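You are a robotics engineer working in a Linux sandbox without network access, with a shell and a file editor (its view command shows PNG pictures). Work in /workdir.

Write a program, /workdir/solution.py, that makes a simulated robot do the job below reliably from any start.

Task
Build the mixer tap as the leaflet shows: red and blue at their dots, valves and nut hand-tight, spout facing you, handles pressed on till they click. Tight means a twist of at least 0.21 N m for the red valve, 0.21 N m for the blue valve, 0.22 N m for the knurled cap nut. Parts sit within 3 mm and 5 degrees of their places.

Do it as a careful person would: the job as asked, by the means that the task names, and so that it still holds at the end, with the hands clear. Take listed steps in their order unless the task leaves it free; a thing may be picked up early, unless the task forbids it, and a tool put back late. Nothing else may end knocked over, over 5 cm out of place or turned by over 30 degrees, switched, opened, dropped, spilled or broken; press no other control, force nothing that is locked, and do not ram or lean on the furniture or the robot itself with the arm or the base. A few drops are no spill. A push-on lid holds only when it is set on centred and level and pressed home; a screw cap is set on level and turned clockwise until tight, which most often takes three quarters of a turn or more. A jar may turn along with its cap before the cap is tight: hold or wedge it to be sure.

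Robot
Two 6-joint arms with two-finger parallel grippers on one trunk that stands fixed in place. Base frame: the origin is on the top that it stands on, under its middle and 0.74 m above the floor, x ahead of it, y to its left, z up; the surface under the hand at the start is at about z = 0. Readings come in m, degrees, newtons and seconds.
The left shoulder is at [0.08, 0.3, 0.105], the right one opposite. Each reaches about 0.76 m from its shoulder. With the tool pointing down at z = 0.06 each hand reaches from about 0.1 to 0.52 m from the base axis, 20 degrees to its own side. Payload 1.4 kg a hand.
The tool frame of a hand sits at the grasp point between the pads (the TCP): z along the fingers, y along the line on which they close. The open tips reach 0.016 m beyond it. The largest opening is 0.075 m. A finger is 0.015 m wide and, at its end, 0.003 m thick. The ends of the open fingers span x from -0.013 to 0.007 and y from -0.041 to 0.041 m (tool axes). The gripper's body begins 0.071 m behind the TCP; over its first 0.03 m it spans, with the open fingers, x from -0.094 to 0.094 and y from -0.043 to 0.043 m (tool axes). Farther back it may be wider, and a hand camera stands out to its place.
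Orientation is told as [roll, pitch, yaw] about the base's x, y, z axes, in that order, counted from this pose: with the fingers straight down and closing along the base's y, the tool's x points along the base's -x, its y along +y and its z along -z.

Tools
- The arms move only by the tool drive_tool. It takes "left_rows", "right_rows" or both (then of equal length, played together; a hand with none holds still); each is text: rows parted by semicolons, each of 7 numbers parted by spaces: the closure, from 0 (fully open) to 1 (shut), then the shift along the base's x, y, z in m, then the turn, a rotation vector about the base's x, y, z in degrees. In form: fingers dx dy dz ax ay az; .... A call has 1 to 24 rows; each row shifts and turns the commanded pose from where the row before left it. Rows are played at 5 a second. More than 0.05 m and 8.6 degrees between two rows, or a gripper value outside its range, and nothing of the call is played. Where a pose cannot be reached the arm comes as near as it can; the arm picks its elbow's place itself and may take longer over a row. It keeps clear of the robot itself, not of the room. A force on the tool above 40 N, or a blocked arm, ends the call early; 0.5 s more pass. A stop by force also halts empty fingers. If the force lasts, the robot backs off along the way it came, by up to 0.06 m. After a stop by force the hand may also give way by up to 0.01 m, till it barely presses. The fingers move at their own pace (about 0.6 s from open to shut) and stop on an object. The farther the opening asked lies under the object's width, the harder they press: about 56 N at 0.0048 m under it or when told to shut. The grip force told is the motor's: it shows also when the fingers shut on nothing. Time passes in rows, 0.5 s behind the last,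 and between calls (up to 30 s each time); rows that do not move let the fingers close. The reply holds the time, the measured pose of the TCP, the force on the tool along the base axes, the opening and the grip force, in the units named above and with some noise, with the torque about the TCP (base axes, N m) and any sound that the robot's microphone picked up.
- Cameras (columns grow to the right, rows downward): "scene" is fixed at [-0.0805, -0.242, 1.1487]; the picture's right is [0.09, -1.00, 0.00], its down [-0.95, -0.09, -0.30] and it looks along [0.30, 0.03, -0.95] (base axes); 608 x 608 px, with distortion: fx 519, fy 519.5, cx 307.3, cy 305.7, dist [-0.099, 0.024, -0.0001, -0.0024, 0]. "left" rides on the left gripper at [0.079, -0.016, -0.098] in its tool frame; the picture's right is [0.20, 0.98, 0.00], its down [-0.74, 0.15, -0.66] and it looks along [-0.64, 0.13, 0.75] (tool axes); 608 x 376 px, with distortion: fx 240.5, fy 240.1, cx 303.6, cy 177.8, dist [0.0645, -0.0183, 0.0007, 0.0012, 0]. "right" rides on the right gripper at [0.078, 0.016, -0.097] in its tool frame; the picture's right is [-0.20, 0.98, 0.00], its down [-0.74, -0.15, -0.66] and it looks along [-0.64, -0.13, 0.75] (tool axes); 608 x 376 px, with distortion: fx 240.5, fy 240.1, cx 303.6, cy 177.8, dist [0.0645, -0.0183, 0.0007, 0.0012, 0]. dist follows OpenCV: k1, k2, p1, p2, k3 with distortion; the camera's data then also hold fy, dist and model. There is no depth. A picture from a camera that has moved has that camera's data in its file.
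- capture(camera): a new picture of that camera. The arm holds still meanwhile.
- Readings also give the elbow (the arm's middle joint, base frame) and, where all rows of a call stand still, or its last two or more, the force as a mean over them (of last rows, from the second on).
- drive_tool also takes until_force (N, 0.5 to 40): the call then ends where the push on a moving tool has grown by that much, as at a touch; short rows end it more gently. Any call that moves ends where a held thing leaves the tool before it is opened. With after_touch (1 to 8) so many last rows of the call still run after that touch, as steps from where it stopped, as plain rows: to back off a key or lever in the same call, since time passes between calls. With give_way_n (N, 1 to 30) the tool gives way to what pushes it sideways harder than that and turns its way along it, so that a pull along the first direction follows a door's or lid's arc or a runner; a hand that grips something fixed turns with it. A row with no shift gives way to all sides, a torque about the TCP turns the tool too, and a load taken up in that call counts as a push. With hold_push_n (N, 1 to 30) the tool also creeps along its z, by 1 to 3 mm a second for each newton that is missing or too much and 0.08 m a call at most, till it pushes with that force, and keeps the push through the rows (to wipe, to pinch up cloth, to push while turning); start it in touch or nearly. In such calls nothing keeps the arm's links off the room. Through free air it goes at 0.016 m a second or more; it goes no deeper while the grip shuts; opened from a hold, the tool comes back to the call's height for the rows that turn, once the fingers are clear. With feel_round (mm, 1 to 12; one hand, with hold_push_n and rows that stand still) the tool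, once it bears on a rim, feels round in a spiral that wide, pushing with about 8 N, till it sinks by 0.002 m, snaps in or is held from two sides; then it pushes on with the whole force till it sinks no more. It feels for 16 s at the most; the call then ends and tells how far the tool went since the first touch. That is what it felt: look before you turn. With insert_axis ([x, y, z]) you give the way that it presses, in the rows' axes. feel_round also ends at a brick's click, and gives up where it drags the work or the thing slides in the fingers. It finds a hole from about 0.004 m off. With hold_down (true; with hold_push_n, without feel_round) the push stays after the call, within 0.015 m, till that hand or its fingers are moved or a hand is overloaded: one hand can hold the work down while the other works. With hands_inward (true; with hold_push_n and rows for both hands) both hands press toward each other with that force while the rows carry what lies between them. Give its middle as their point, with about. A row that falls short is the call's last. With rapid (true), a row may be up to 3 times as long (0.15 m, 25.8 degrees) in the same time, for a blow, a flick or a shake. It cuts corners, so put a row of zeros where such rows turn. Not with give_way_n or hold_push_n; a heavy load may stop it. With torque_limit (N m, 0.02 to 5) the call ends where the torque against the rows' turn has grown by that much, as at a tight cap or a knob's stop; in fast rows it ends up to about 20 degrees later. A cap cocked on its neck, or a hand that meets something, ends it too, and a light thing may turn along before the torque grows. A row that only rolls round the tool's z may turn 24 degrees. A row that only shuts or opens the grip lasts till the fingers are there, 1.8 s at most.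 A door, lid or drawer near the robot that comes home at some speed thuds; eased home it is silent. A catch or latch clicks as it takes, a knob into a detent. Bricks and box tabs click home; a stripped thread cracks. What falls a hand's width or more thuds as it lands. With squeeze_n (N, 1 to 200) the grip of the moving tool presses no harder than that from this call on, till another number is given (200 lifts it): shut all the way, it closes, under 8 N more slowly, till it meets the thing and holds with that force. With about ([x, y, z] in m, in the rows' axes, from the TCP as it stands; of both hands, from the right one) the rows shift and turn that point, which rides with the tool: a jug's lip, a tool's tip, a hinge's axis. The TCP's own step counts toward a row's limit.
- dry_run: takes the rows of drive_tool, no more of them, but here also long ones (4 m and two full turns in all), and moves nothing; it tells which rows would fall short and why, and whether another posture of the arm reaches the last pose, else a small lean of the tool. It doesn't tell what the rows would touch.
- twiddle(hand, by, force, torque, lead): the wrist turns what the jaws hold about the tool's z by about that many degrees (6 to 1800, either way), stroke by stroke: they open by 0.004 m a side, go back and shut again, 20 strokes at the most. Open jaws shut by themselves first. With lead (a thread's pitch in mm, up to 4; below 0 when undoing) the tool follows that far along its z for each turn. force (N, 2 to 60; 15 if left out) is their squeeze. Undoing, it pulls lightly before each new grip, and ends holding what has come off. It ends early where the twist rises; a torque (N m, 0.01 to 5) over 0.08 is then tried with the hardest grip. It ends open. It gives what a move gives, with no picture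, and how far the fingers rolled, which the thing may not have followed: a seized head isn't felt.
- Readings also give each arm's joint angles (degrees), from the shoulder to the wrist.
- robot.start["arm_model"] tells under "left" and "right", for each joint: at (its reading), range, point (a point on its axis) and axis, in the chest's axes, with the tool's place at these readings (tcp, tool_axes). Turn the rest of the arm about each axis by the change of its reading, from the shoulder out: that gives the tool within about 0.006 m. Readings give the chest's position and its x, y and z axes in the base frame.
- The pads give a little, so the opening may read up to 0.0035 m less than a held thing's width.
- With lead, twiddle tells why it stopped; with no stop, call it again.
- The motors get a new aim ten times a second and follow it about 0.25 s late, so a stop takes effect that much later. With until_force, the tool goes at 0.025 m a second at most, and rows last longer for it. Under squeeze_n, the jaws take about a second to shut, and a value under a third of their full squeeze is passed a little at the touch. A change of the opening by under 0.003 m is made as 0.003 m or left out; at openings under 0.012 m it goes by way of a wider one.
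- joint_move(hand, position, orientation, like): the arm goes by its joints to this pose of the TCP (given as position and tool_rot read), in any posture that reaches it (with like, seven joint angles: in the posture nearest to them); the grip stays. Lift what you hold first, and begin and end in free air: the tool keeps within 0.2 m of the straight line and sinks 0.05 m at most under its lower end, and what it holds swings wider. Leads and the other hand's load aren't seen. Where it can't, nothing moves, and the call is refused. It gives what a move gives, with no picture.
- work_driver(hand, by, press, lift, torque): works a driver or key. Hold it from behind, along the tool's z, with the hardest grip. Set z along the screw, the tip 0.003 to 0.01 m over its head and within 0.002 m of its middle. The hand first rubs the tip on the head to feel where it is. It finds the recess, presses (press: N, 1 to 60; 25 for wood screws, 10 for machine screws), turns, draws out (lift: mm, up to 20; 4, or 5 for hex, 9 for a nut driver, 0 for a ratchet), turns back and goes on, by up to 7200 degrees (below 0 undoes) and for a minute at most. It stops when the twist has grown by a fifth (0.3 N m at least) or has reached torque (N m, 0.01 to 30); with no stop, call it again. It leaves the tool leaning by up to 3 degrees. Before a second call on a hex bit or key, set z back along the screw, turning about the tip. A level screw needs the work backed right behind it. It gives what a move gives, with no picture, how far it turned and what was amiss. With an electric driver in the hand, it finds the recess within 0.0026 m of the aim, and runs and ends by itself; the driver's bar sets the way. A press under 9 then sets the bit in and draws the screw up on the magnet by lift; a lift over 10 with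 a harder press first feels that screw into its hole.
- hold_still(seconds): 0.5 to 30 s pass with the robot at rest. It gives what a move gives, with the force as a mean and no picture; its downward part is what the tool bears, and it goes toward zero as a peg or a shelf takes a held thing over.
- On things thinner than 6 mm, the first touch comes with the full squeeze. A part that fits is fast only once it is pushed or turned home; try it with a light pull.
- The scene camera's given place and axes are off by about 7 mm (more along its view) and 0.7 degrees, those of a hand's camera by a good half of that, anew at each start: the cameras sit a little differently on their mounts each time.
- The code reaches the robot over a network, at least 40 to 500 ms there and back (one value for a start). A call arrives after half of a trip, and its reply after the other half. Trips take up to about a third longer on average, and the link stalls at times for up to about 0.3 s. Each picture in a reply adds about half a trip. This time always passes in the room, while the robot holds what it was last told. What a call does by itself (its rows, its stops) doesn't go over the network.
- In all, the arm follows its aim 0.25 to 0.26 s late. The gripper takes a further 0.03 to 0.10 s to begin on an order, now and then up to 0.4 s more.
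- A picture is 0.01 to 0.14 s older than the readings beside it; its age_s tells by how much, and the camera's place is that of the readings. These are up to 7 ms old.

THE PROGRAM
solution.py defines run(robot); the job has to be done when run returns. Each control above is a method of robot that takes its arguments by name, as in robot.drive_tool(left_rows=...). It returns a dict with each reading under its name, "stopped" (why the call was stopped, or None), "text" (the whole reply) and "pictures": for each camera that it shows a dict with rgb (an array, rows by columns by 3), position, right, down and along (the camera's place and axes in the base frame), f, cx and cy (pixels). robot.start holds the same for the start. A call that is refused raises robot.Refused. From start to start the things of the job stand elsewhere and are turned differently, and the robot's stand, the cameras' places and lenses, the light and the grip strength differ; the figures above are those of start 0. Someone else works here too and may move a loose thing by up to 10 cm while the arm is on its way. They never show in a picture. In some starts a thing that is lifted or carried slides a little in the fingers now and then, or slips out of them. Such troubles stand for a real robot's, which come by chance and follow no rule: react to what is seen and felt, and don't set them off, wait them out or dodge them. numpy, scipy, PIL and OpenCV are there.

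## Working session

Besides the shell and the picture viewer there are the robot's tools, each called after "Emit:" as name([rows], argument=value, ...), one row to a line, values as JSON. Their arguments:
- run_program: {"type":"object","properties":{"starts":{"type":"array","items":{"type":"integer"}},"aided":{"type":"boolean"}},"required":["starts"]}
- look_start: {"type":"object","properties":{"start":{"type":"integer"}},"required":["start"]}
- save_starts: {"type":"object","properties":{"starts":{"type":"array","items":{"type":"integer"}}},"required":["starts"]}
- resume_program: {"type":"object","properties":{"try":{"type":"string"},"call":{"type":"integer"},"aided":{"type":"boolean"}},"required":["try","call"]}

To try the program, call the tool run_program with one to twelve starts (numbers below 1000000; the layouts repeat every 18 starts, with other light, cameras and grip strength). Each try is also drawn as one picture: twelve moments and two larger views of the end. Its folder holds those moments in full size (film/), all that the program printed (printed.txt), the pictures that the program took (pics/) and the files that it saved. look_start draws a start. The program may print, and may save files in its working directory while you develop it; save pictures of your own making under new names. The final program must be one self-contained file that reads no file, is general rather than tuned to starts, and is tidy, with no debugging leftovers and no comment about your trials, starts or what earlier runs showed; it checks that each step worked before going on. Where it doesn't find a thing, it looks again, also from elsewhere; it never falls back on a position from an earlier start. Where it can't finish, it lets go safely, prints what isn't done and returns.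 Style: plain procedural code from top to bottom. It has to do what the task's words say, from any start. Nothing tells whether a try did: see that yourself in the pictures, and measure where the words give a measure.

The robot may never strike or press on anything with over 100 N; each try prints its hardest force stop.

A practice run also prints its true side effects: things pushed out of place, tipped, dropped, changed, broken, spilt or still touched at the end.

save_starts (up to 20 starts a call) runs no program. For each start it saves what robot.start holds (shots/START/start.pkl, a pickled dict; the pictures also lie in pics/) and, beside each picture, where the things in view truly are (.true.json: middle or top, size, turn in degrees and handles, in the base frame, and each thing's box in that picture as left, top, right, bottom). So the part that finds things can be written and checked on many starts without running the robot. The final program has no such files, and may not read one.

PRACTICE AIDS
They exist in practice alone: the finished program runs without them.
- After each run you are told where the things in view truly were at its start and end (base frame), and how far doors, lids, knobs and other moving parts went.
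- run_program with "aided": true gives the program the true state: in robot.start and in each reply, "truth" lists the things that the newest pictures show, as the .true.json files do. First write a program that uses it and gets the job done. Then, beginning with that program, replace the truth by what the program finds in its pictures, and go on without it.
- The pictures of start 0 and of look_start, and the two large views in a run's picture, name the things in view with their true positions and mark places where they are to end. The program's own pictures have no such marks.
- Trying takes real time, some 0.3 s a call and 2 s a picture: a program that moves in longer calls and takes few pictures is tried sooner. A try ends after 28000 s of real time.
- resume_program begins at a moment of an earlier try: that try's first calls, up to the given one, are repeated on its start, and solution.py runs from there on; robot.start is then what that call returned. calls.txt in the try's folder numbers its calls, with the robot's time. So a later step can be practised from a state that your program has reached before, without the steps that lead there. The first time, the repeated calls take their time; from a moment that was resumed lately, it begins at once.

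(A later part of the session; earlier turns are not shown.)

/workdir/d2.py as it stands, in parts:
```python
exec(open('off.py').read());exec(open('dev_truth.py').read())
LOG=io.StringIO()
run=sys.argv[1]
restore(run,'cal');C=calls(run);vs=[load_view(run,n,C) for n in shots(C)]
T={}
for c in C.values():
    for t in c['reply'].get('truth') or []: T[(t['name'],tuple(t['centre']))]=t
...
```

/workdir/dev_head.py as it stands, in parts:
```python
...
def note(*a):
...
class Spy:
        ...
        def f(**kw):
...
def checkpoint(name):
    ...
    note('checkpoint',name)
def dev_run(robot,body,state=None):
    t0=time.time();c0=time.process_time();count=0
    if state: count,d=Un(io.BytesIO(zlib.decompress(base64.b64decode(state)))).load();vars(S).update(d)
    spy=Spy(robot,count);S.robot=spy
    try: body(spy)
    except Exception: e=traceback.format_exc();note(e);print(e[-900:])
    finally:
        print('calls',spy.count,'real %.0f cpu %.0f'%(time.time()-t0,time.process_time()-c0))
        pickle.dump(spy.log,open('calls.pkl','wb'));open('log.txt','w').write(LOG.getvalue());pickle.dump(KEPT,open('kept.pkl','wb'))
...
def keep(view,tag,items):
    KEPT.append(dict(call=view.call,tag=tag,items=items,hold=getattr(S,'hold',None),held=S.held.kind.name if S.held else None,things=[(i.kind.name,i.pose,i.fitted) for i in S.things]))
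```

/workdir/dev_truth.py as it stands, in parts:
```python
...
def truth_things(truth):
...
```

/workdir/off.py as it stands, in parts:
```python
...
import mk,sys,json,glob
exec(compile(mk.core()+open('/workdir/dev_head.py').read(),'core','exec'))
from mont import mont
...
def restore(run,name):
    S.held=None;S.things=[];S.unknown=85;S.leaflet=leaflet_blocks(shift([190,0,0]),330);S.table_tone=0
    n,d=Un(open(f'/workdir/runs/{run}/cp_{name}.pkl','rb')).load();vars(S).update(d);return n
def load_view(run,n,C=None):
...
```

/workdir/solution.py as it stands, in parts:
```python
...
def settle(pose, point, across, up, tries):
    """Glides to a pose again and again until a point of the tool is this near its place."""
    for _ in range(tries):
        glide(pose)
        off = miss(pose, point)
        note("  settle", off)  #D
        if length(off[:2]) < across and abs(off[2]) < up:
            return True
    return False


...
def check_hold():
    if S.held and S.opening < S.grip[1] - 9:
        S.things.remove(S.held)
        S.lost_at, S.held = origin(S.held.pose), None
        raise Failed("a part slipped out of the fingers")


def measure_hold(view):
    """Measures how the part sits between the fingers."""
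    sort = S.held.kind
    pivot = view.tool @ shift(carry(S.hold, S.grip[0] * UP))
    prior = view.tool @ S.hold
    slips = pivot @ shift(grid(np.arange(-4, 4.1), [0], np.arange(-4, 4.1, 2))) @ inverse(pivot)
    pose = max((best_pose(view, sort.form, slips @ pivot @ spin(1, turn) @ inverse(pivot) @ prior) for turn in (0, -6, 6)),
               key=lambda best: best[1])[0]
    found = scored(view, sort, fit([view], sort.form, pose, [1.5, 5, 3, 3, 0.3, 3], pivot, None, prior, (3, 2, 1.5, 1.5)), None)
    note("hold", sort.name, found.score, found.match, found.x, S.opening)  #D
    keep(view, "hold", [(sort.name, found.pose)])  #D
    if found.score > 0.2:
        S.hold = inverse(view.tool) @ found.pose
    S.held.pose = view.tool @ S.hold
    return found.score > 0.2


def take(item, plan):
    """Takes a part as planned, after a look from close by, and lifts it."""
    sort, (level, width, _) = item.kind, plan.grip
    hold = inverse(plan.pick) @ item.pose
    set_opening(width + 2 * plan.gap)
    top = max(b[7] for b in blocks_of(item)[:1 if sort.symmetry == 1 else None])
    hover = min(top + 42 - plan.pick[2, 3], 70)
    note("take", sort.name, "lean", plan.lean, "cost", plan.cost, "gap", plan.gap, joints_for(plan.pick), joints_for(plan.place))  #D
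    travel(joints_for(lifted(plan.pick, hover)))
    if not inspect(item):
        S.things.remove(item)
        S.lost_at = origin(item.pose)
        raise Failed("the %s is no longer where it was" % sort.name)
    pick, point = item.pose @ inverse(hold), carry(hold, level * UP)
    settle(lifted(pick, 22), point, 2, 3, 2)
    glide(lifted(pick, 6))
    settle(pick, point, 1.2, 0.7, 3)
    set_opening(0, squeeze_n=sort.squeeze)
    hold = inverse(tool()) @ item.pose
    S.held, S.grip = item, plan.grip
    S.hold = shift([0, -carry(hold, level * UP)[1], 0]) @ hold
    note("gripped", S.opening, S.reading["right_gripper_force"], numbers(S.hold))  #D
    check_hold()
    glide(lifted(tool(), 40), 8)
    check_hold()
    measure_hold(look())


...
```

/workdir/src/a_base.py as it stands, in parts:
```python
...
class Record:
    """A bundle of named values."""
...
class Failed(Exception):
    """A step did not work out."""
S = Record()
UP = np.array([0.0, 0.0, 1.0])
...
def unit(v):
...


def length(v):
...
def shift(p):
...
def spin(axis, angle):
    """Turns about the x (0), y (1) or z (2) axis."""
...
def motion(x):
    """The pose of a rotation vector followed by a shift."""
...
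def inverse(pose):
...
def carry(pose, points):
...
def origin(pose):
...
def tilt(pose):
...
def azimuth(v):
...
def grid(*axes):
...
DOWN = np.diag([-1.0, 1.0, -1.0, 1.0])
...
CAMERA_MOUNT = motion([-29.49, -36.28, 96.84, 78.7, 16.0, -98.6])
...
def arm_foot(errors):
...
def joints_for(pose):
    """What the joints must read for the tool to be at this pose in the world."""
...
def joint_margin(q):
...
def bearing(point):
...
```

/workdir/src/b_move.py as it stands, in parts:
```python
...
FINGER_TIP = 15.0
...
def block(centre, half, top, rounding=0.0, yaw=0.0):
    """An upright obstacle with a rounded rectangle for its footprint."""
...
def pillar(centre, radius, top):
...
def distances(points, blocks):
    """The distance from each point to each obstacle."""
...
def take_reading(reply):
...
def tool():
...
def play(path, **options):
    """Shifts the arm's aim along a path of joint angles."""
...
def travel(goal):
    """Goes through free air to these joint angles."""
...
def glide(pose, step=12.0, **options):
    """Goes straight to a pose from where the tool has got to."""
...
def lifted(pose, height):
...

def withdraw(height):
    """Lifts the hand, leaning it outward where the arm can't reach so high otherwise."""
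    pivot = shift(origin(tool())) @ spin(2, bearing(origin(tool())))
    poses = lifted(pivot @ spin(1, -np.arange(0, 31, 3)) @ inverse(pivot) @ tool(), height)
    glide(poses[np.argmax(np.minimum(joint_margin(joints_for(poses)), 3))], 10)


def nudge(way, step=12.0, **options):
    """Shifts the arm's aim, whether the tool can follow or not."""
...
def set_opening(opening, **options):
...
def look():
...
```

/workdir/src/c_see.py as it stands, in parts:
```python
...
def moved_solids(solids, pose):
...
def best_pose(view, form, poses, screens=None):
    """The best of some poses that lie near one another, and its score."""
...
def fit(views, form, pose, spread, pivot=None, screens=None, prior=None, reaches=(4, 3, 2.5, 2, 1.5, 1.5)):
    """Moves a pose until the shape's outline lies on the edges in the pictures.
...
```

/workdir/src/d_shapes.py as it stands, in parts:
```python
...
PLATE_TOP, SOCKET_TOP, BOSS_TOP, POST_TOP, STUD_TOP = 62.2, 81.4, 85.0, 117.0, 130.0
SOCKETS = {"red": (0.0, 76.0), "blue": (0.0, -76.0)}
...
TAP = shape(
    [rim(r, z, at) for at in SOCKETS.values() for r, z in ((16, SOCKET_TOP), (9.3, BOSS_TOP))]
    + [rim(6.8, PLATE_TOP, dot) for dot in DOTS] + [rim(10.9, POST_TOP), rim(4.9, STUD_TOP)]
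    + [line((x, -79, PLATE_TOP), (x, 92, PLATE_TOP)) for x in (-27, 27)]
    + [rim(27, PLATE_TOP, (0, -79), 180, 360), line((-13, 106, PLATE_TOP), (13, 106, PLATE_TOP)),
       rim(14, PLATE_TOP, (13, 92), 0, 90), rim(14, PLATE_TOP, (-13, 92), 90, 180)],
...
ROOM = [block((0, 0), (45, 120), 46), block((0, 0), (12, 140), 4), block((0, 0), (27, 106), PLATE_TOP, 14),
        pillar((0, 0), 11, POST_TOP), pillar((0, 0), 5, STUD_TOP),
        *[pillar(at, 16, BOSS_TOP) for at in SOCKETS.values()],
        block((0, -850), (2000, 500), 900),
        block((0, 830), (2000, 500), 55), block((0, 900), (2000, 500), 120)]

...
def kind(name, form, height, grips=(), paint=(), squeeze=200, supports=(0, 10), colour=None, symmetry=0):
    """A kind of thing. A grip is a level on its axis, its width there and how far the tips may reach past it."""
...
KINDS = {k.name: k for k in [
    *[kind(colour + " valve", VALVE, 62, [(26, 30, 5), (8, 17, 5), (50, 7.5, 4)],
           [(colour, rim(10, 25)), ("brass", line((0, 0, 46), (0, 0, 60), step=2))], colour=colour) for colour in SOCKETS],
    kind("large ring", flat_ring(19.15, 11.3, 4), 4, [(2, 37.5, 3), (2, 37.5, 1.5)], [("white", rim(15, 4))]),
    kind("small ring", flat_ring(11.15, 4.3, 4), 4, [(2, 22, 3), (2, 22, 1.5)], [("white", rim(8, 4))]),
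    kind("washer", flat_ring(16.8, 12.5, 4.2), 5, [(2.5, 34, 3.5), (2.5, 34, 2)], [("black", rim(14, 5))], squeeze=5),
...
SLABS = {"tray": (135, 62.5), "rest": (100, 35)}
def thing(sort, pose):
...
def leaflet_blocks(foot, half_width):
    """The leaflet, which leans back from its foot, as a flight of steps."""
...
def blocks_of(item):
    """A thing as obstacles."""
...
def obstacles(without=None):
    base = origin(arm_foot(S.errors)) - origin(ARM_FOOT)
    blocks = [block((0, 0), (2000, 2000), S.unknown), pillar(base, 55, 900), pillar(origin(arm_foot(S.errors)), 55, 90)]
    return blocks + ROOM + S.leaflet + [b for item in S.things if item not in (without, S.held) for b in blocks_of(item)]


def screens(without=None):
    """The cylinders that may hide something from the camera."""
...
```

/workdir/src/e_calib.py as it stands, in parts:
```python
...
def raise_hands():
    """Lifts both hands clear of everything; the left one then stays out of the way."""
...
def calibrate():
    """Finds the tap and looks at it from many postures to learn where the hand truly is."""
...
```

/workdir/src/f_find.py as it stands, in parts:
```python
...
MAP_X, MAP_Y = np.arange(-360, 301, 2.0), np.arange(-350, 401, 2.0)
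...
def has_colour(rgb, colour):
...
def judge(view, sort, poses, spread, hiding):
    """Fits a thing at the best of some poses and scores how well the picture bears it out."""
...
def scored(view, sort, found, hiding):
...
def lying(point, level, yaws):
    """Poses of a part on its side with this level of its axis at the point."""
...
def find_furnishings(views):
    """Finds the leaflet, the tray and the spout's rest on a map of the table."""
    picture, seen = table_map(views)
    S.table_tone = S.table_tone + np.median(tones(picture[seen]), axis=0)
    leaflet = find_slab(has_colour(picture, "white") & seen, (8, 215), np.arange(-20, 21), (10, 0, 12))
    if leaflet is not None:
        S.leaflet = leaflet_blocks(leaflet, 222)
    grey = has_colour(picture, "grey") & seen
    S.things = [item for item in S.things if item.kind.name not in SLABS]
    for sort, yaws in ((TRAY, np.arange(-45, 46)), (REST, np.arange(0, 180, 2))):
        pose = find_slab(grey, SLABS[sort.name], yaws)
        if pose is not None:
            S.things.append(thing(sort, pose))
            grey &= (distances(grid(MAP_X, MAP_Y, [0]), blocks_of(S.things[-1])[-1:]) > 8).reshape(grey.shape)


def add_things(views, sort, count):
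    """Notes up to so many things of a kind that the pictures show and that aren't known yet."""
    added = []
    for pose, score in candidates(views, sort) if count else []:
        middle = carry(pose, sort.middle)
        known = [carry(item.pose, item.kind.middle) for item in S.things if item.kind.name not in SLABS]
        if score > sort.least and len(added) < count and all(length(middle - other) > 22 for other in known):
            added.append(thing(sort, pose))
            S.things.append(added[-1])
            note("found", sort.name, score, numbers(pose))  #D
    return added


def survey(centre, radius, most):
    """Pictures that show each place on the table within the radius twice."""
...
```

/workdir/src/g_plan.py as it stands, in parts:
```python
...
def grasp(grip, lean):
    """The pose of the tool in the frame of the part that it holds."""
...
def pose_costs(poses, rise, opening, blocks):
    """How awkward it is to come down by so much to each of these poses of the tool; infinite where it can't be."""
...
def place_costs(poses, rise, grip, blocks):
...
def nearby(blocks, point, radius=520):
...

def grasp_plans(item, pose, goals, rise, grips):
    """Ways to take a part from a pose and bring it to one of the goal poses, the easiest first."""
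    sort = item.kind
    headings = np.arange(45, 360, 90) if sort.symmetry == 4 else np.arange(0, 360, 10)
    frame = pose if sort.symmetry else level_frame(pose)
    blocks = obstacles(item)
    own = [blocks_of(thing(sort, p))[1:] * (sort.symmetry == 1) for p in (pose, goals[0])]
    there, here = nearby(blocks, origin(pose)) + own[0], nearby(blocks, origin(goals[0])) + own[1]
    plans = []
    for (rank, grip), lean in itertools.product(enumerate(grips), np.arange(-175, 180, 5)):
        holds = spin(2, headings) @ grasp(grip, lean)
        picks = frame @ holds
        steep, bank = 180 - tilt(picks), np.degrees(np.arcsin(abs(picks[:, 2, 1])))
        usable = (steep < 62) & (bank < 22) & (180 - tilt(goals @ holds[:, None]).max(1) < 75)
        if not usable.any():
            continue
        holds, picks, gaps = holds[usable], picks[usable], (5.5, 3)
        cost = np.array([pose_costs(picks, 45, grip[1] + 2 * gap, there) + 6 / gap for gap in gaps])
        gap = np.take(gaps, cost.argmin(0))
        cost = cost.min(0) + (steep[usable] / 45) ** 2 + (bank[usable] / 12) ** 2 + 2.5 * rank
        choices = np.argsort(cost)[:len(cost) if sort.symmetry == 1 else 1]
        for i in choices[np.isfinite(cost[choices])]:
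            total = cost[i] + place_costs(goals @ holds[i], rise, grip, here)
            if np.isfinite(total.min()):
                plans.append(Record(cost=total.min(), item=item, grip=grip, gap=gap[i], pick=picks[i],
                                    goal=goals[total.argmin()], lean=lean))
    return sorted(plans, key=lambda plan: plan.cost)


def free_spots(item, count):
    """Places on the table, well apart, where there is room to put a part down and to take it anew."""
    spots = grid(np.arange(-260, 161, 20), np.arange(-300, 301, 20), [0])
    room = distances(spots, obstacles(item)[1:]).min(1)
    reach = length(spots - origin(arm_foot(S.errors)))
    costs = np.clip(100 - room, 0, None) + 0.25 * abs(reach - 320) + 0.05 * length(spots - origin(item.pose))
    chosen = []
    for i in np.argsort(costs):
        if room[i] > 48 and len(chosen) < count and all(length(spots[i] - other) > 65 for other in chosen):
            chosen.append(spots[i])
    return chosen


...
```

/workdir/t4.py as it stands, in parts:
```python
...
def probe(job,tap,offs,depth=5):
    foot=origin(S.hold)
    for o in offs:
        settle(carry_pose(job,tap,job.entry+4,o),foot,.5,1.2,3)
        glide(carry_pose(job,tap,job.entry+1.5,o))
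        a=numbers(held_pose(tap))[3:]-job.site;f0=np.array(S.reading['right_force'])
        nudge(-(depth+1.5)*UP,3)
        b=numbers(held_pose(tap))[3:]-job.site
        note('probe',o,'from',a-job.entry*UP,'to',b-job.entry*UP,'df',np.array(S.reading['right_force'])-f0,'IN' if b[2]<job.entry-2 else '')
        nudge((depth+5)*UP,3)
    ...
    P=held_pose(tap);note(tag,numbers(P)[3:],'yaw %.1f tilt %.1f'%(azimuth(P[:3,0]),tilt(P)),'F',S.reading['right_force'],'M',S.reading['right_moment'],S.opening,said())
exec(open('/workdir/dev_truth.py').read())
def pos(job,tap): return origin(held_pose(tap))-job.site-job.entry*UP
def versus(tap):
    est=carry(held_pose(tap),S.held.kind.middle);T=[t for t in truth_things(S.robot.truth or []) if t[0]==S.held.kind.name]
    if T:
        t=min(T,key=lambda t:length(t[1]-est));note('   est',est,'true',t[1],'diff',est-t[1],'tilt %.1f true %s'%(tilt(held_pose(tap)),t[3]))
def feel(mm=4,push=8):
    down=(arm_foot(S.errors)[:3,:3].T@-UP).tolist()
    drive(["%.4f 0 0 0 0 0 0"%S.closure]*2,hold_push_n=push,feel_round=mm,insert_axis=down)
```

```bash
cd /workdir && python - <<'E'
def sub(f,a,b,n=1):
    s=open(f).read();assert a in s,(f,a);open(f,'w').write(s.replace(a,b,n))
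sub('src/d_shapes.py','block((0, 830), (2000, 500), 55), block((0, 900), (2000, 500), 120)]','block((0, 864), (2000, 500), 55), block((0, 900), (2000, 500), 120)]')
sub('src/d_shapes.py','return blocks + ROOM + S.leaflet + [b for item in S.things if item not in (without, S.held) for b in blocks_of(item)]',
'''others = [item for item in S.things if item not in (without, S.held)]
    return blocks + ROOM + S.leaflet + S.clutter + [b for item in others for b in blocks_of(item)]''')
sub('src/f_find.py','"""Finds the leaflet, the tray and the spout\'s rest on a map of the table."""','"""Finds the leaflet, the tray, the spout\'s rest and the near edge of the other kit on a map of the table."""')
sub('src/f_find.py','''.reshape(grey.shape)
''','''.reshape(grey.shape)
    other = cv2.morphologyEx((has_colour(picture, "plain") | ~seen).astype(np.uint8), cv2.MORPH_OPEN, np.ones((5, 5)))
    places = grid(MAP_X[::4], MAP_Y[::4], [0])[other[::4, ::4].ravel() > 0]
    places = places[(abs(places[:, 1] - 342) < 22) & (abs(places[:, 0]) < 200)]
    slabs = [b for item in S.things if item.kind.name in SLABS for b in blocks_of(item)]
    S.clutter = [pillar(place, 5, 55) for place in places[distances(places, S.leaflet + slabs).min(1) > 14]]
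''')
sub('src/f_find.py','''            S.things.append(added[-1])
''','''            S.things.append(added[-1])
            S.clutter = [b for b in S.clutter if distances(np.array([*b[:2], 0]), blocks_of(added[-1])).min() > 12]
''')
s=open('src/g_plan.py').read()
s=s.replace('def grasp_plans(item, pose, goals, rise, grips):','def grasp_plans(item, pose, goals, rise, grips, coming=()):').replace('    blocks = obstacles(item)\n    own','    blocks = obstacles(item) + list(coming)\n    own')
a=s.index('def free_spots(')
s=s[:a]+'''def free_spots(item, coming=()):
    """Places on the table, well apart, where there is room to put a part down and to take it anew."""
    spots = grid(np.arange(-240, 161, 20), np.arange(-280, 281, 20), [0])
    room = distances(spots, obstacles(item)[1:] + list(coming)).min(1)
    reach = length(spots - origin(arm_foot(S.errors)))
    costs = np.clip(100 - room, 0, None) + 0.25 * abs(reach - 320) + 0.05 * length(spots - origin(item.pose))
    chosen = []
    for i in np.argsort(costs):
        if room[i] > 48 and len(chosen) < 6 and all(length(spots[i] - other) > 65 for other in chosen):
            chosen.append(spots[i])
    return chosen


def fitting_plans(item, pose, job, coming=()):
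    """Ways to take a part from a pose straight to its place on the tap."""
    grips = item.kind.grips[:2 if item.kind.height < 6 else 1]
    return grasp_plans(item, pose, goal_poses(job), hover_height(job), grips, coming)


def moving_plans(item, job, coming=()):
    """Ways to put a part down elsewhere, such that it can go from there to its place."""
    sort, rests, plans = item.kind, [], []
    for spot in free_spots(item, coming):
        yaws = bearing(spot) + 180 + np.array([0, -35, 35, -75, 75])
        poses = shift(spot) @ spin(2, yaws[:1]) if tilt(item.pose) < 40 else lying(
            spot + sort.form.solids[:, 6].max() * UP, sort.middle[2], yaws)
        rests += [(plan.cost, pose) for pose in poses for plan in fitting_plans(item, pose, job, coming)[:1]]
    for later, pose in sorted(rests, key=lambda rest: rest[0])[:6]:
        for plan in grasp_plans(item, item.pose, pose @ spin(2, np.arange(0, 360, 10)), 40, sort.grips)[:1]:
            plan.cost += later
            plans.append(plan)
    return sorted(plans, key=lambda plan: plan.cost)


'''
open('src/g_plan.py','w').write(s)
sub('off.py',"S.table_tone=0\n","S.table_tone=0;S.clutter=[];S.lost_at=None\n")
E
cat > src/h_handle.py <<'E'
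# ---------------------------------------------------------------- taking and putting down

def settle(pose, point, across, up, tries):
    """Glides to a pose again and again until a point of the tool is this near its place."""
    for _ in range(tries):
        glide(pose)
        off = carry(tool(), point) - carry(pose, point)
        note("  settle", off)  #D
        if length(off[:2]) < across and abs(off[2]) < up:
            return


def lower(depth, give, step=3.0):
    """Lowers the held part by this much, unless it lags by more than give; returns how far it sank."""
    def height():
        return (tool() @ S.hold)[2, 3]

    top, asked = height(), 0.0
    while top - height() < depth - 0.6 and asked - (top - height()) < give:
        way = min(step, depth - (top - height()) + 0.8)
        nudge(-way * UP, 4.1)
        asked += way
        note("  lower", asked, top - height(), S.reading["right_force"])  #D
        check_hold()
    return top - height()


def forget(item):
    S.lost_at = carry(item.pose, item.kind.middle)
    S.things = [other for other in S.things if other is not item]


def inspect(item, spread):
    """Measures a loose thing from where the hand is; fails if it is not there."""
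    view, sort = look(), item.kind
    turn = 1.5 if tilt(item.pose) < 15 else 3
    pivot = shift(carry(item.pose, sort.middle))
    starts = shift(grid((-4, 4), (-4, 4), [0])) @ item.pose if spread > 3 else [item.pose]
    if sort.symmetry and spread > 3:
        starts = [pivot @ spin(2, yaw) @ inverse(pivot) @ start for start in starts for yaw in (0, -8, 8)]
    found = judge(view, sort, starts, [turn, turn, 8, spread, spread, spread / 2], screens(item))
    note("inspect", sort.name, found.score, found.match, found.share, origin(found.pose) - origin(item.pose), found.x)  #D
    keep(view, "inspect", [(sort.name, found.pose)])  #D
    if found.score < 0.2 or found.share < 0.3:
        forget(item)
        raise Failed("the %s is no longer where it was" % sort.name)
    item.pose = found.pose


def check_hold():
    if S.held and S.opening < 2.5:
        S.held.pose = tool() @ S.hold
        forget(S.held)
        S.held = None
        raise Failed("a part slipped out of the fingers")


def grip_frame(view):
    """A frame in the held part, between the pads, with y across them and x level."""
    frame = view.tool @ shift(carry(S.hold, S.grip[0] * UP))
    return frame @ spin(1, azimuth(np.array([frame[2, 2], frame[2, 0]])))


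def measure_hold(view):
    """Measures how the part sits between the fingers."""
    sort, pivot = S.held.kind, grip_frame(view)
    slips = pivot @ shift(grid(np.arange(-2, 2.1), [0], np.arange(-8, 8.1))) @ inverse(pivot)
    starts = pivot @ spin(1, [0, -7, 7, -15, 15]) @ inverse(pivot) @ view.tool @ S.hold
    pose = max((best_pose(view, sort.form, slips @ start) for start in starts), key=lambda best: best[1])[0]
    found = fit([view], sort.form, pose, [1.5, 6, 2, 1, 0.3, 3], pivot, None, view.tool @ S.first_hold, (3, 2, 1.5, 1.5))
    found = scored(view, sort, found, None)
    note("hold", sort.name, found.score, found.match, found.x, S.opening)  #D
    keep(view, "hold", [(sort.name, found.pose)])  #D
    if found.match < 0.3 or abs(S.opening - S.grip[1]) > 6:
        raise Failed("the %s sits badly in the fingers" % sort.name)
    S.hold = inverse(view.tool) @ found.pose
    S.held.pose = found.pose


def shut_on(item, grip):
    """Shuts the fingers on a part; the pads bring it to their middle and square it."""
    hold = inverse(tool()) @ item.pose
    point = carry(hold, grip[0] * UP)
    skew = np.cross(hold[:3, 2], unit(hold[:3, 2] * [1, 0, 1])) * (item.kind.height > 6)
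    S.hold = S.first_hold = motion([*np.degrees(skew), point[0], 0, point[2]]) @ shift(-point) @ hold
    set_opening(0, squeeze_n=item.kind.squeeze)
    S.held, S.grip = item, grip
    note("gripped", S.opening, S.reading["right_gripper_force"], point)  #D
    check_hold()


def take(plan):
    """Takes a part as planned, after two looks from close by, and lifts it."""
    item, (level, width, _) = plan.item, plan.grip
    hold = inverse(plan.pick) @ item.pose
    point = carry(hold, level * UP)
    top = max(b[7] for b in blocks_of(item)[:1 if item.kind.symmetry == 1 else None])
    note("take", item.kind.name, "lean", plan.lean, "cost", plan.cost, plan.grip, plan.gap, joints_for(plan.pick))  #D
    set_opening(width + 2 * plan.gap)
    travel(joints_for(lifted(plan.pick, min(top + 38 - plan.pick[2, 3], 70))))
    inspect(item, 5)
    settle(lifted(item.pose @ inverse(hold), max(top + 19 - plan.pick[2, 3], 10) if top < 35 else 22), point, 2, 3, 2)
    inspect(item, 2)
    glide(lifted(item.pose @ inverse(hold), 5))
    settle(item.pose @ inverse(hold), point, 1.2, 0.7, 3)
    shut_on(item, plan.grip)
    withdraw(40)
    check_hold()
    measure_hold(look())


def placing_pose(goals, rise):
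    """The easiest pose of the tool that brings the part, as it is held, to one of the goals."""
    blocks = nearby(obstacles(), origin(goals[0]))
    for extra in (0, 2, 5, 10, 20):
        places = lifted(goals @ inverse(S.hold), extra)
        costs = place_costs(places, rise - extra, S.grip, blocks)
        if np.isfinite(costs.min()):
            return lifted(places[costs.argmin()], -extra)
    raise Failed("the %s can't be brought to its place as it is held" % S.held.kind.name)


def let_go(rise):
    S.held.pose = tool() @ S.hold
    S.held = None
    set_opening(min(S.opening + 9, 75))
    withdraw(rise)


def put_down(goals):
    """Sets the held part down gently on the table."""
    place = placing_pose(goals, 40)
    travel(joints_for(lifted(place, 40)))
    check_hold()
    measure_hold(look())
    place = placing_pose(goals, 40)
    settle(lifted(place, 6), np.zeros(3), 3, 3, 2)
    lower(12, 5)
    let_go(45)


def search(sort):
    """Looks for a missing part, first where one was lost and then all over the table."""
    centre = np.zeros(3) if S.lost_at is None else S.lost_at
    for radius, most in ((120, 4), (260, 8), (1000, 14), (1000, 14))[2 * (S.lost_at is None):]:
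        if add_things(survey(centre, radius, most), sort, 1):
            return
    raise Failed("the %s was not found" % sort.name)


E
cat > src/i_steps.py <<'E'
# ---------------------------------------------------------------- putting parts on the tap

def step(name, site, seat, entry, clear, stop):
    """Heights of the part's foot: at its seat, where it meets its pin, over the pin's tip, and where it is let go."""
    return Record(kind=KINDS[name], site=np.array([*site, 0.0]), seat=seat, entry=entry, clear=clear, stop=stop)


POST = (0, 0)
STEPS = (
    [step("washer", at, SOCKET_TOP, BOSS_TOP, BOSS_TOP, SOCKET_TOP) for at in SOCKETS.values()]
    + [step(colour + " valve", at, 70.2, BOSS_TOP, BOSS_TOP, 74.3) for colour, at in SOCKETS.items()]
    + [step("shroud", at, PLATE_TOP, 89, 132, PLATE_TOP) for at in SOCKETS.values()]
    + [step("small ring", at, 108.2, 132, 132, 116) for at in SOCKETS.values()]
    + [step("large ring", POST, PLATE_TOP, POST_TOP, STUD_TOP, 72), step("spout", POST, 66.2, POST_TOP, STUD_TOP, 66.2),
       step("large ring", POST, 115.7, POST_TOP, STUD_TOP, 115.7), step("nut", POST, 119.7, STUD_TOP, STUD_TOP, 123)]
    + [step(colour + " handle", at, 112.2, 132, 132, 118) for colour, at in SOCKETS.items()])


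def part_pose(job, height, yaw=180):
    return shift(job.site + height * UP) @ spin(2, yaw)


def goal_poses(job):
    return part_pose(job, job.stop, [180] if job.kind.symmetry == 1 else np.arange(0, 360, 10))


def hover_height(job):
    return job.clear + 12 - job.stop


def assembly(without=None):
    """The outline of the tap with the parts that are on it."""
    forms = [(TAP, np.eye(4))] + [(item.kind.form, item.pose) for item in S.things if item.fitted and item is not without]
    return Record(
        edges=np.concatenate([np.c_[carry(p, f.edges[:, :3]), f.edges[:, 3:] @ p[:3, :3].T] for f, p in forms]),
        sides=np.concatenate([np.c_[carry(p, f.sides[:, :3]), f.sides[:, 3:6] @ p[:3, :3].T, f.sides[:, 6]] for f, p in forms]),
        solids=np.concatenate([moved_solids(f.solids, p) for f, p in forms]), creases=True)


def locate_tap(view, job, item):
    """Where the tap seems to be from here, by the arm's readings; the item may hide some of it."""
    form, hiding = assembly(item), moved_solids(item.kind.form.solids, item.pose)
    pose, _ = best_pose(view, form, shift(grid(*[np.arange(-6, 6.1)] * 2, (-3, 0, 3))), hiding)
    found = fit([view], form, pose, [1.5, 1.5, 1.5, 3, 3, 2], shift(job.site + job.entry * UP), hiding, np.eye(4))
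    note("tap", found.match, found.count, found.x)  #D
    keep(view, "tap", [("tap", found.pose)])  #D
    return found.pose if found.match > 0.4 and found.count > 40 else np.eye(4)


def sight(job):
    """Looks at the held part and the tap; returns where the tap seems to be."""
    check_hold()
    view = look()
    measure_hold(view)
    tap = locate_tap(view, job, S.held)
    assist(view, tap)  #D
    return tap


def held_pose(tap):
    """The held part's pose in the tap's frame."""
    return inverse(tap) @ tool() @ S.hold


def yaw_of(pose):
    return azimuth(np.array([pose[0, 0] + pose[1, 1], pose[1, 0] - pose[0, 1]]))


def line_up(job, tap, height, offset, across, tries):
    """Holds the part upright with its foot at this height over its place."""
    yaw = 180 if job.kind.symmetry == 1 else yaw_of(held_pose(tap))
    settle(tap @ shift(offset) @ part_pose(job, height, yaw) @ inverse(S.hold), origin(S.hold), across, 2, tries)


def insert(job):
    """Lowers the held part onto its pin or into its hole, and tries a little aside where it meets the edge."""
    travel(joints_for(lifted(placing_pose(goal_poses(job), hover_height(job)), hover_height(job))))
    tap = sight(job)
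    line_up(job, tap, job.clear + 6, np.zeros(3), 1.5, 2)
    ahead = unit((job.site - origin(tool() @ CAMERA_MOUNT)) * [1, 1, 0])
    inside = max(job.entry - 6, job.stop + 1.5)
    for along, aside in ((0, 0), (0, 0), (1, 0), (-1, 0), (2, 0), (-2, 0), (0, 1), (0, -1), (3, 0), (-3, 0)):
        offset = 1.1 * (along * ahead + aside * np.cross(UP, ahead))
        if job.clear > job.entry:
            line_up(job, tap, job.entry + 5, offset, 1.5, 2)
        tap = sight(job)
        line_up(job, tap, job.entry + 3, offset, 0.6, 4)
        note("peck", along, aside, origin(held_pose(tap)) - job.site - job.entry * UP)  #D
        lower(held_pose(tap)[2, 3] - max(inside - 2.5, job.stop - 1.5), 5)
        note("pecked", origin(held_pose(tap)) - job.site - job.entry * UP, "inside", inside - job.entry)  #D
        if held_pose(tap)[2, 3] < inside:
            break
        nudge(9 * UP)
    else:
        raise Failed("the %s did not go into its place" % job.kind.name)
    lower(held_pose(tap)[2, 3] - job.stop - 5, 7, 8)
    lower(held_pose(tap)[2, 3] - job.stop + 3 * (job.kind.height > 6), 6)
    tap = sight(job)
    note("inserted", origin(held_pose(tap)) - job.site, tilt(held_pose(tap)))  #D
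    S.held.fitted = True
    let_go(max(job.clear + FINGER_TIP + 10 - tool()[2, 3], 20))


def measure_fitted(job, item):
    """Measures how a part sits on the tap, and returns where the tap seems to be."""
    view, sort = look(), job.kind
    tap = locate_tap(view, job, item)
    hiding = moved_solids(assembly(item).solids, tap)
    yaw = yaw_of(item.pose)
    turns = spin(2, np.arange(-12, 12.1, 2) if sort.symmetry else [0])
    near = shift(grid(*[(-1, 0, 1)] * 2, [0]))
    poses = [best_pose(view, sort.form, (tap @ near @ part_pose(job, z, yaw))[:, None].__matmul__(turns).reshape(-1, 4, 4), hiding)
             for z in np.arange(job.seat - 3, job.entry + 3, 1.0)]
    pose = max(poses, key=lambda best: best[1])[0]
    found = scored(view, sort, fit([view], sort.form, pose, [4, 4, 3, 0.7, 0.7, 1.5], None, hiding, None, (2, 1.5, 1.5)), hiding)
    item.pose = inverse(tap) @ found.pose
    note("fitted", sort.name, found.score, found.match, found.share, origin(item.pose) - job.site - job.seat * UP, "tilt", tilt(item.pose), "yaw", yaw_of(item.pose))  #D
    keep(view, "fitted", [(sort.name, found.pose)])  #D
    truth_of(item)  #D
    return tap


# ---------------------------------------------------------------- screwing and pressing

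def plan_strokes(job, item):
    """The poses of the hand, on the part, between which it can turn it farthest."""
    grip, best = job.kind.grips[0], None
    headings = bearing(job.site) + np.arange(90, -106, -5)
    blocks = nearby(obstacles(item), job.site)
    for lean in (0, 5, 10, 15, 20, 26, 32, 40):
        poses = part_pose(job, (job.seat + job.stop) / 2, headings) @ grasp(grip, lean)
        good = np.isfinite(pose_costs(poses, 6, grip[1] + 12, blocks)) & (abs(joints_for(poses)[:, 5]) < 106)
        for usable, run_of in itertools.groupby(range(len(good)), good.__getitem__):
            places = list(run_of)
            if usable and len(places) > 7 and (best is None or len(places) - 0.4 * lean > best[0]):
                best = len(places) - 0.4 * lean, poses[places[0]], 5.0 * (len(places) - 4)
    if best is None:
        raise Failed("there is no room to turn the %s" % job.kind.name)
    return best[1:]


def turn(centre, angle, step, **options):
    """Turns the hand about an upright axis; counterclockwise from above."""
    angles = np.linspace(0, angle, int(abs(angle) / step) + 2)
    path = joints_for(shift(centre) @ spin(2, angles) @ shift(-centre) @ tool())
    return play(path[:np.argmax(np.r_[np.isnan(path).any(1), True])], **options)


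def tighten(centre):
    """Turns on by small steps, and tells whether the twist shows that the thread is tight."""
    twists = []
    for _ in range(8):
        turn(centre, -3, 4)
        twists.append(S.reading["right_moment"][2])
        note("twists", twists)  #D
        if len(twists) > 1 and min(twists[-2:]) > TIGHT:
            return True
    return False


TIGHT = 0.36


def screw_down(job, item):
    """Turns a part clockwise, stroke by stroke, until it is tight."""
    start, stroke = plan_strokes(job, item)
    grip = job.kind.grips[0]
    note("strokes", stroke, 180 - tilt(start), joints_for(start))  #D
    set_opening(grip[1] + 12)
    reach_above(start, job.kind.height - grip[0] + grip[2] + 10)
    for _ in range(int(2000 / stroke) + 2):
        tap = measure_fitted(job, item)
        centre = carry(tap, job.site)
        settle(tap @ start, np.zeros(3), 1, 1, 3)
        set_opening(0, squeeze_n=200)
        if abs(S.opening - grip[1]) > 4:
            raise Failed("the %s was not gripped" % job.kind.name)
        nudge(-1.5 * UP)
        before = yaw_of(tool() @ DOWN)
        tight = not turn(centre, -stroke, 6, torque_limit=0.25) and tighten(centre)
        turned = (before - yaw_of(tool() @ DOWN) + 30) % 360 - 30
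        note("stroke", turned, tight, S.opening, S.reading["right_moment"], origin(inverse(tap) @ tool()) - job.site)  #D
        set_opening(grip[1] + 12)
        if tight:
            withdraw(job.kind.height - grip[0] + grip[2] + 10)
            return
        turn(centre, turned, 7.5)
    raise Failed("the %s did not get tight" % job.kind.name)


def reach_above(pose, height):
    """Travels to a place over a pose of the tool, leaning outward if the arm needs that to get so high."""
    travel(joints_for(raised(pose, height)))


def press_home(job, item):
    """Presses on a handle's cap with the shut fingers until it clicks."""
    blocks = nearby(obstacles(item), job.site)
    top = origin(item.pose)[2] + job.kind.height
    poses = np.array([part_pose(job, top, bearing(job.site)) @ grasp((0, 0, 0), lean) for lean in range(10, 41, 5)])
    pose = poses[np.argmax(np.isfinite(pose_costs(poses, 10, 0, blocks)))]
    set_opening(0, squeeze_n=20)
    reach_above(pose, 25)
    tap = measure_fitted(job, item)
    settle(lifted(tap @ pose, 4), FINGER_TIP * UP, 1, 2, 3)
    for _ in range(20):
        nudge(-3 * UP)
        note("press", carry(inverse(tap) @ tool(), FINGER_TIP * UP) - job.site, S.reading["right_force"], said())  #D
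        if "click" in S.reading["text"] or S.reading["right_force"][2] > 34:
            break
    withdraw(45)
    set_opening(50)


E
cat > src/j_run.py <<'E'
# ---------------------------------------------------------------- the whole job

def loose(sort):
    return [item for item in S.things if item.kind is sort and not item.fitted]


def move_aside(plan):
    take(plan)
    put_down(plan.goal @ spin(2, np.arange(0, 360, 10)))


def prepare():
    """Moves the parts that can't go straight to their places, or that the growing tap would shield."""
    for item in [item for item in S.things if item.kind.name in KINDS and not item.fitted]:
        last = max(i for i, job in enumerate(STEPS) if job.kind is item.kind)
        coming = [b for job in STEPS[:last] for b in blocks_of(thing(job.kind, part_pose(job, job.seat)))]
        direct = [plan.cost for plan in fitting_plans(item, item.pose, STEPS[last], coming)] + [np.inf]
        note("prepare", item.kind.name, direct[0])  #D
        if direct[0] > 9 and item.kind.height > 6:
            plans = moving_plans(item, STEPS[last], coming)
            if plans and plans[0].cost < direct[0] + 2:
                move_aside(plans[0])


def fetch(job):
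    """Gets a part for the step into the hand, in a grasp that can bring it to its place."""
    for _ in range(3):
        if not loose(job.kind):
            search(job.kind)
        direct = sorted((plan for item in loose(job.kind) for plan in fitting_plans(item, item.pose, job)),
                        key=lambda plan: plan.cost)
        moves = [] if direct and direct[0].cost < 12 else moving_plans(loose(job.kind)[0], job)
        if direct and (not moves or direct[0].cost < moves[0].cost + 2):
            take(direct[0])
            return
        if moves:
            move_aside(moves[0])
    raise Failed("the %s can't be taken where it is" % job.kind.name)


def fit_part(job):
    fetch(job)
    item = S.held
    insert(job)
    measure_fitted(job, item)
    if job.kind.name.endswith(("valve", "nut")):
        screw_down(job, item)
        measure_fitted(job, item)
    if job.kind.name.endswith("handle"):
        press_home(job, item)
        measure_fitted(job, item)
    item.pose = part_pose(job, job.seat, yaw_of(item.pose))


def get_ready(robot):
    """Finds the tap, learns the arm's errors and finds the parts."""
    S.robot, S.closure, S.held, S.lost_at, S.things, S.clutter = robot, 0.0, None, None, [], []
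    S.unknown, S.leaflet, S.table_tone = 85, leaflet_blocks(shift([190, 0, 0]), 330), 0
    take_reading(robot.start)
    raise_hands()
    views = calibrate() + survey(np.zeros(3), 1000, 14)
    checkpoint("cal")  #D
    find_furnishings(views)
    for sort in KINDS.values():
        add_things(views, sort, sum(job.kind is sort for job in STEPS))
    S.unknown = 0
    checkpoint("det")  #D


E
python - <<'E'
def sub(f,a,b,n=1):
    s=open(f).read();assert a in s,(f,a);open(f,'w').write(s.replace(a,b,n))
sub('src/b_move.py','''def withdraw(height):
    """Lifts the hand, leaning it outward where the arm can't reach so high otherwise."""
    pivot = shift(origin(tool())) @ spin(2, bearing(origin(tool())))
    poses = lifted(pivot @ spin(1, -np.arange(0, 31, 3)) @ inverse(pivot) @ tool(), height)
    glide(poses[np.argmax(np.minimum(joint_margin(joints_for(poses)), 3))], 10)
''','''def raised(pose, height):
    """A pose of the tool so much higher, leaning outward where the arm can't reach it otherwise."""
    pivot = shift(origin(pose)) @ spin(2, bearing(origin(pose)))
    poses = lifted(pivot @ spin(1, -np.arange(0, 31, 3)) @ inverse(pivot) @ pose, height)
    return poses[np.argmax(np.minimum(joint_margin(joints_for(poses)), 3))]


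def withdraw(height):
    glide(raised(tool(), height), 10)
''')
sub('src/i_steps.py','(tap @ near @ part_pose(job, z, yaw))[:, None].__matmul__(turns).reshape(-1, 4, 4)','((tap @ near @ part_pose(job, z, yaw))[:, None] @ turns).reshape(-1, 4, 4)')
s=open('dev_head.py').read()
s+='''
exec(open('/workdir/dev_truth.py').read())
ASSIST=True
def said(): return [l for l in S.reading['text'].split('\\n') if not l.startswith(('left','right','chest','t:'))]
def truth_near(sort,pose):
    est=carry(pose,sort.middle if sort.name!='spout' else [54.5,0,36.5]);T=[t for t in truth_things(S.robot.truth or []) if t[0]==sort.name]
    return est,(min(T,key=lambda t:length(t[1]-est)) if T else None)
def truth_of(item):
    est,t=truth_near(item.kind,item.pose)
    if t: note('   TRUE',t[1],'est-true',est-t[1],'tilt',t[3],'yaw',t[2])
def assist(view,tap):
    P=held_pose(tap);est,t=truth_near(S.held.kind,P)
    if t:
        ray=unit(est-origin(inverse(tap)@view.eye));d=(est-t[1])@ray
        note('   HELD est-true',est-t[1],'along ray %.1f'%d,'tilt %.1f true %s'%(tilt(P),t[3]))
        if ASSIST and S.held.kind.name!='spout': S.hold=inverse(view.tool)@tap@shift(-d*ray)@P
'''
s=s.replace("def dev_run(robot,body,state=None):\n    t0=time.time();c0=time.process_time();count=0\n","def dev_run(robot,body,state=None):\n    t0=time.time();c0=time.process_time();count=0;S.clutter=[];S.lost_at=None\n")
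s=s.replace("hold=getattr(S,'hold',None),","hold=getattr(S,'hold',None),truth=S.robot.truth,")
open('dev_head.py','w').write(s)
E
cat > t9.py <<'E'
def body(robot):
    if not hasattr(S,'q'): get_ready(robot)
    if not hasattr(S,'done'): prepare();S.done=0;checkpoint('prep')
    while S.done<len(STEPS):
        job=STEPS[S.done];note('=== STEP',S.done,job.kind.name)
        fit_part(job);S.done+=1;checkpoint('s%d'%S.done)
E
for r in 019_start5 019_start7 010_start4 019_start10; do echo $r; done | xargs -P2 -n1 python d2.py; cat > t.py <<'E'
exec(open('off.py').read())
LOG=io.StringIO()
for run in ('019_start5','010_start4','019_start10'):
  restore(run,'det');print(len(S.clutter))
  def move_aside(p): print('  move',p.item.kind.name,p.cost,p.grip,p.lean,origin(p.goal));p.item.pose=p.goal
  prepare()
E
python t.py
```

```text
019_start7 40s ['large ring off 7 [ 72. 175.  15.]']
019_start5 41s ['spout off 6 [119. -90.  40.]']
010_start4 38s []
019_start10 39s []
23
  move blue valve 10.73015774053149 (26, 30, 5) -70 [-212.93  290.18   15.1 ]
24
  move nut 6.172514751380466 (10, 36, 5.5) 0 [-240.   40.    0.]
25
  move red handle 2.8687355541926887 (20, 22, 4.5) 5 [-100.  100.    0.]
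```

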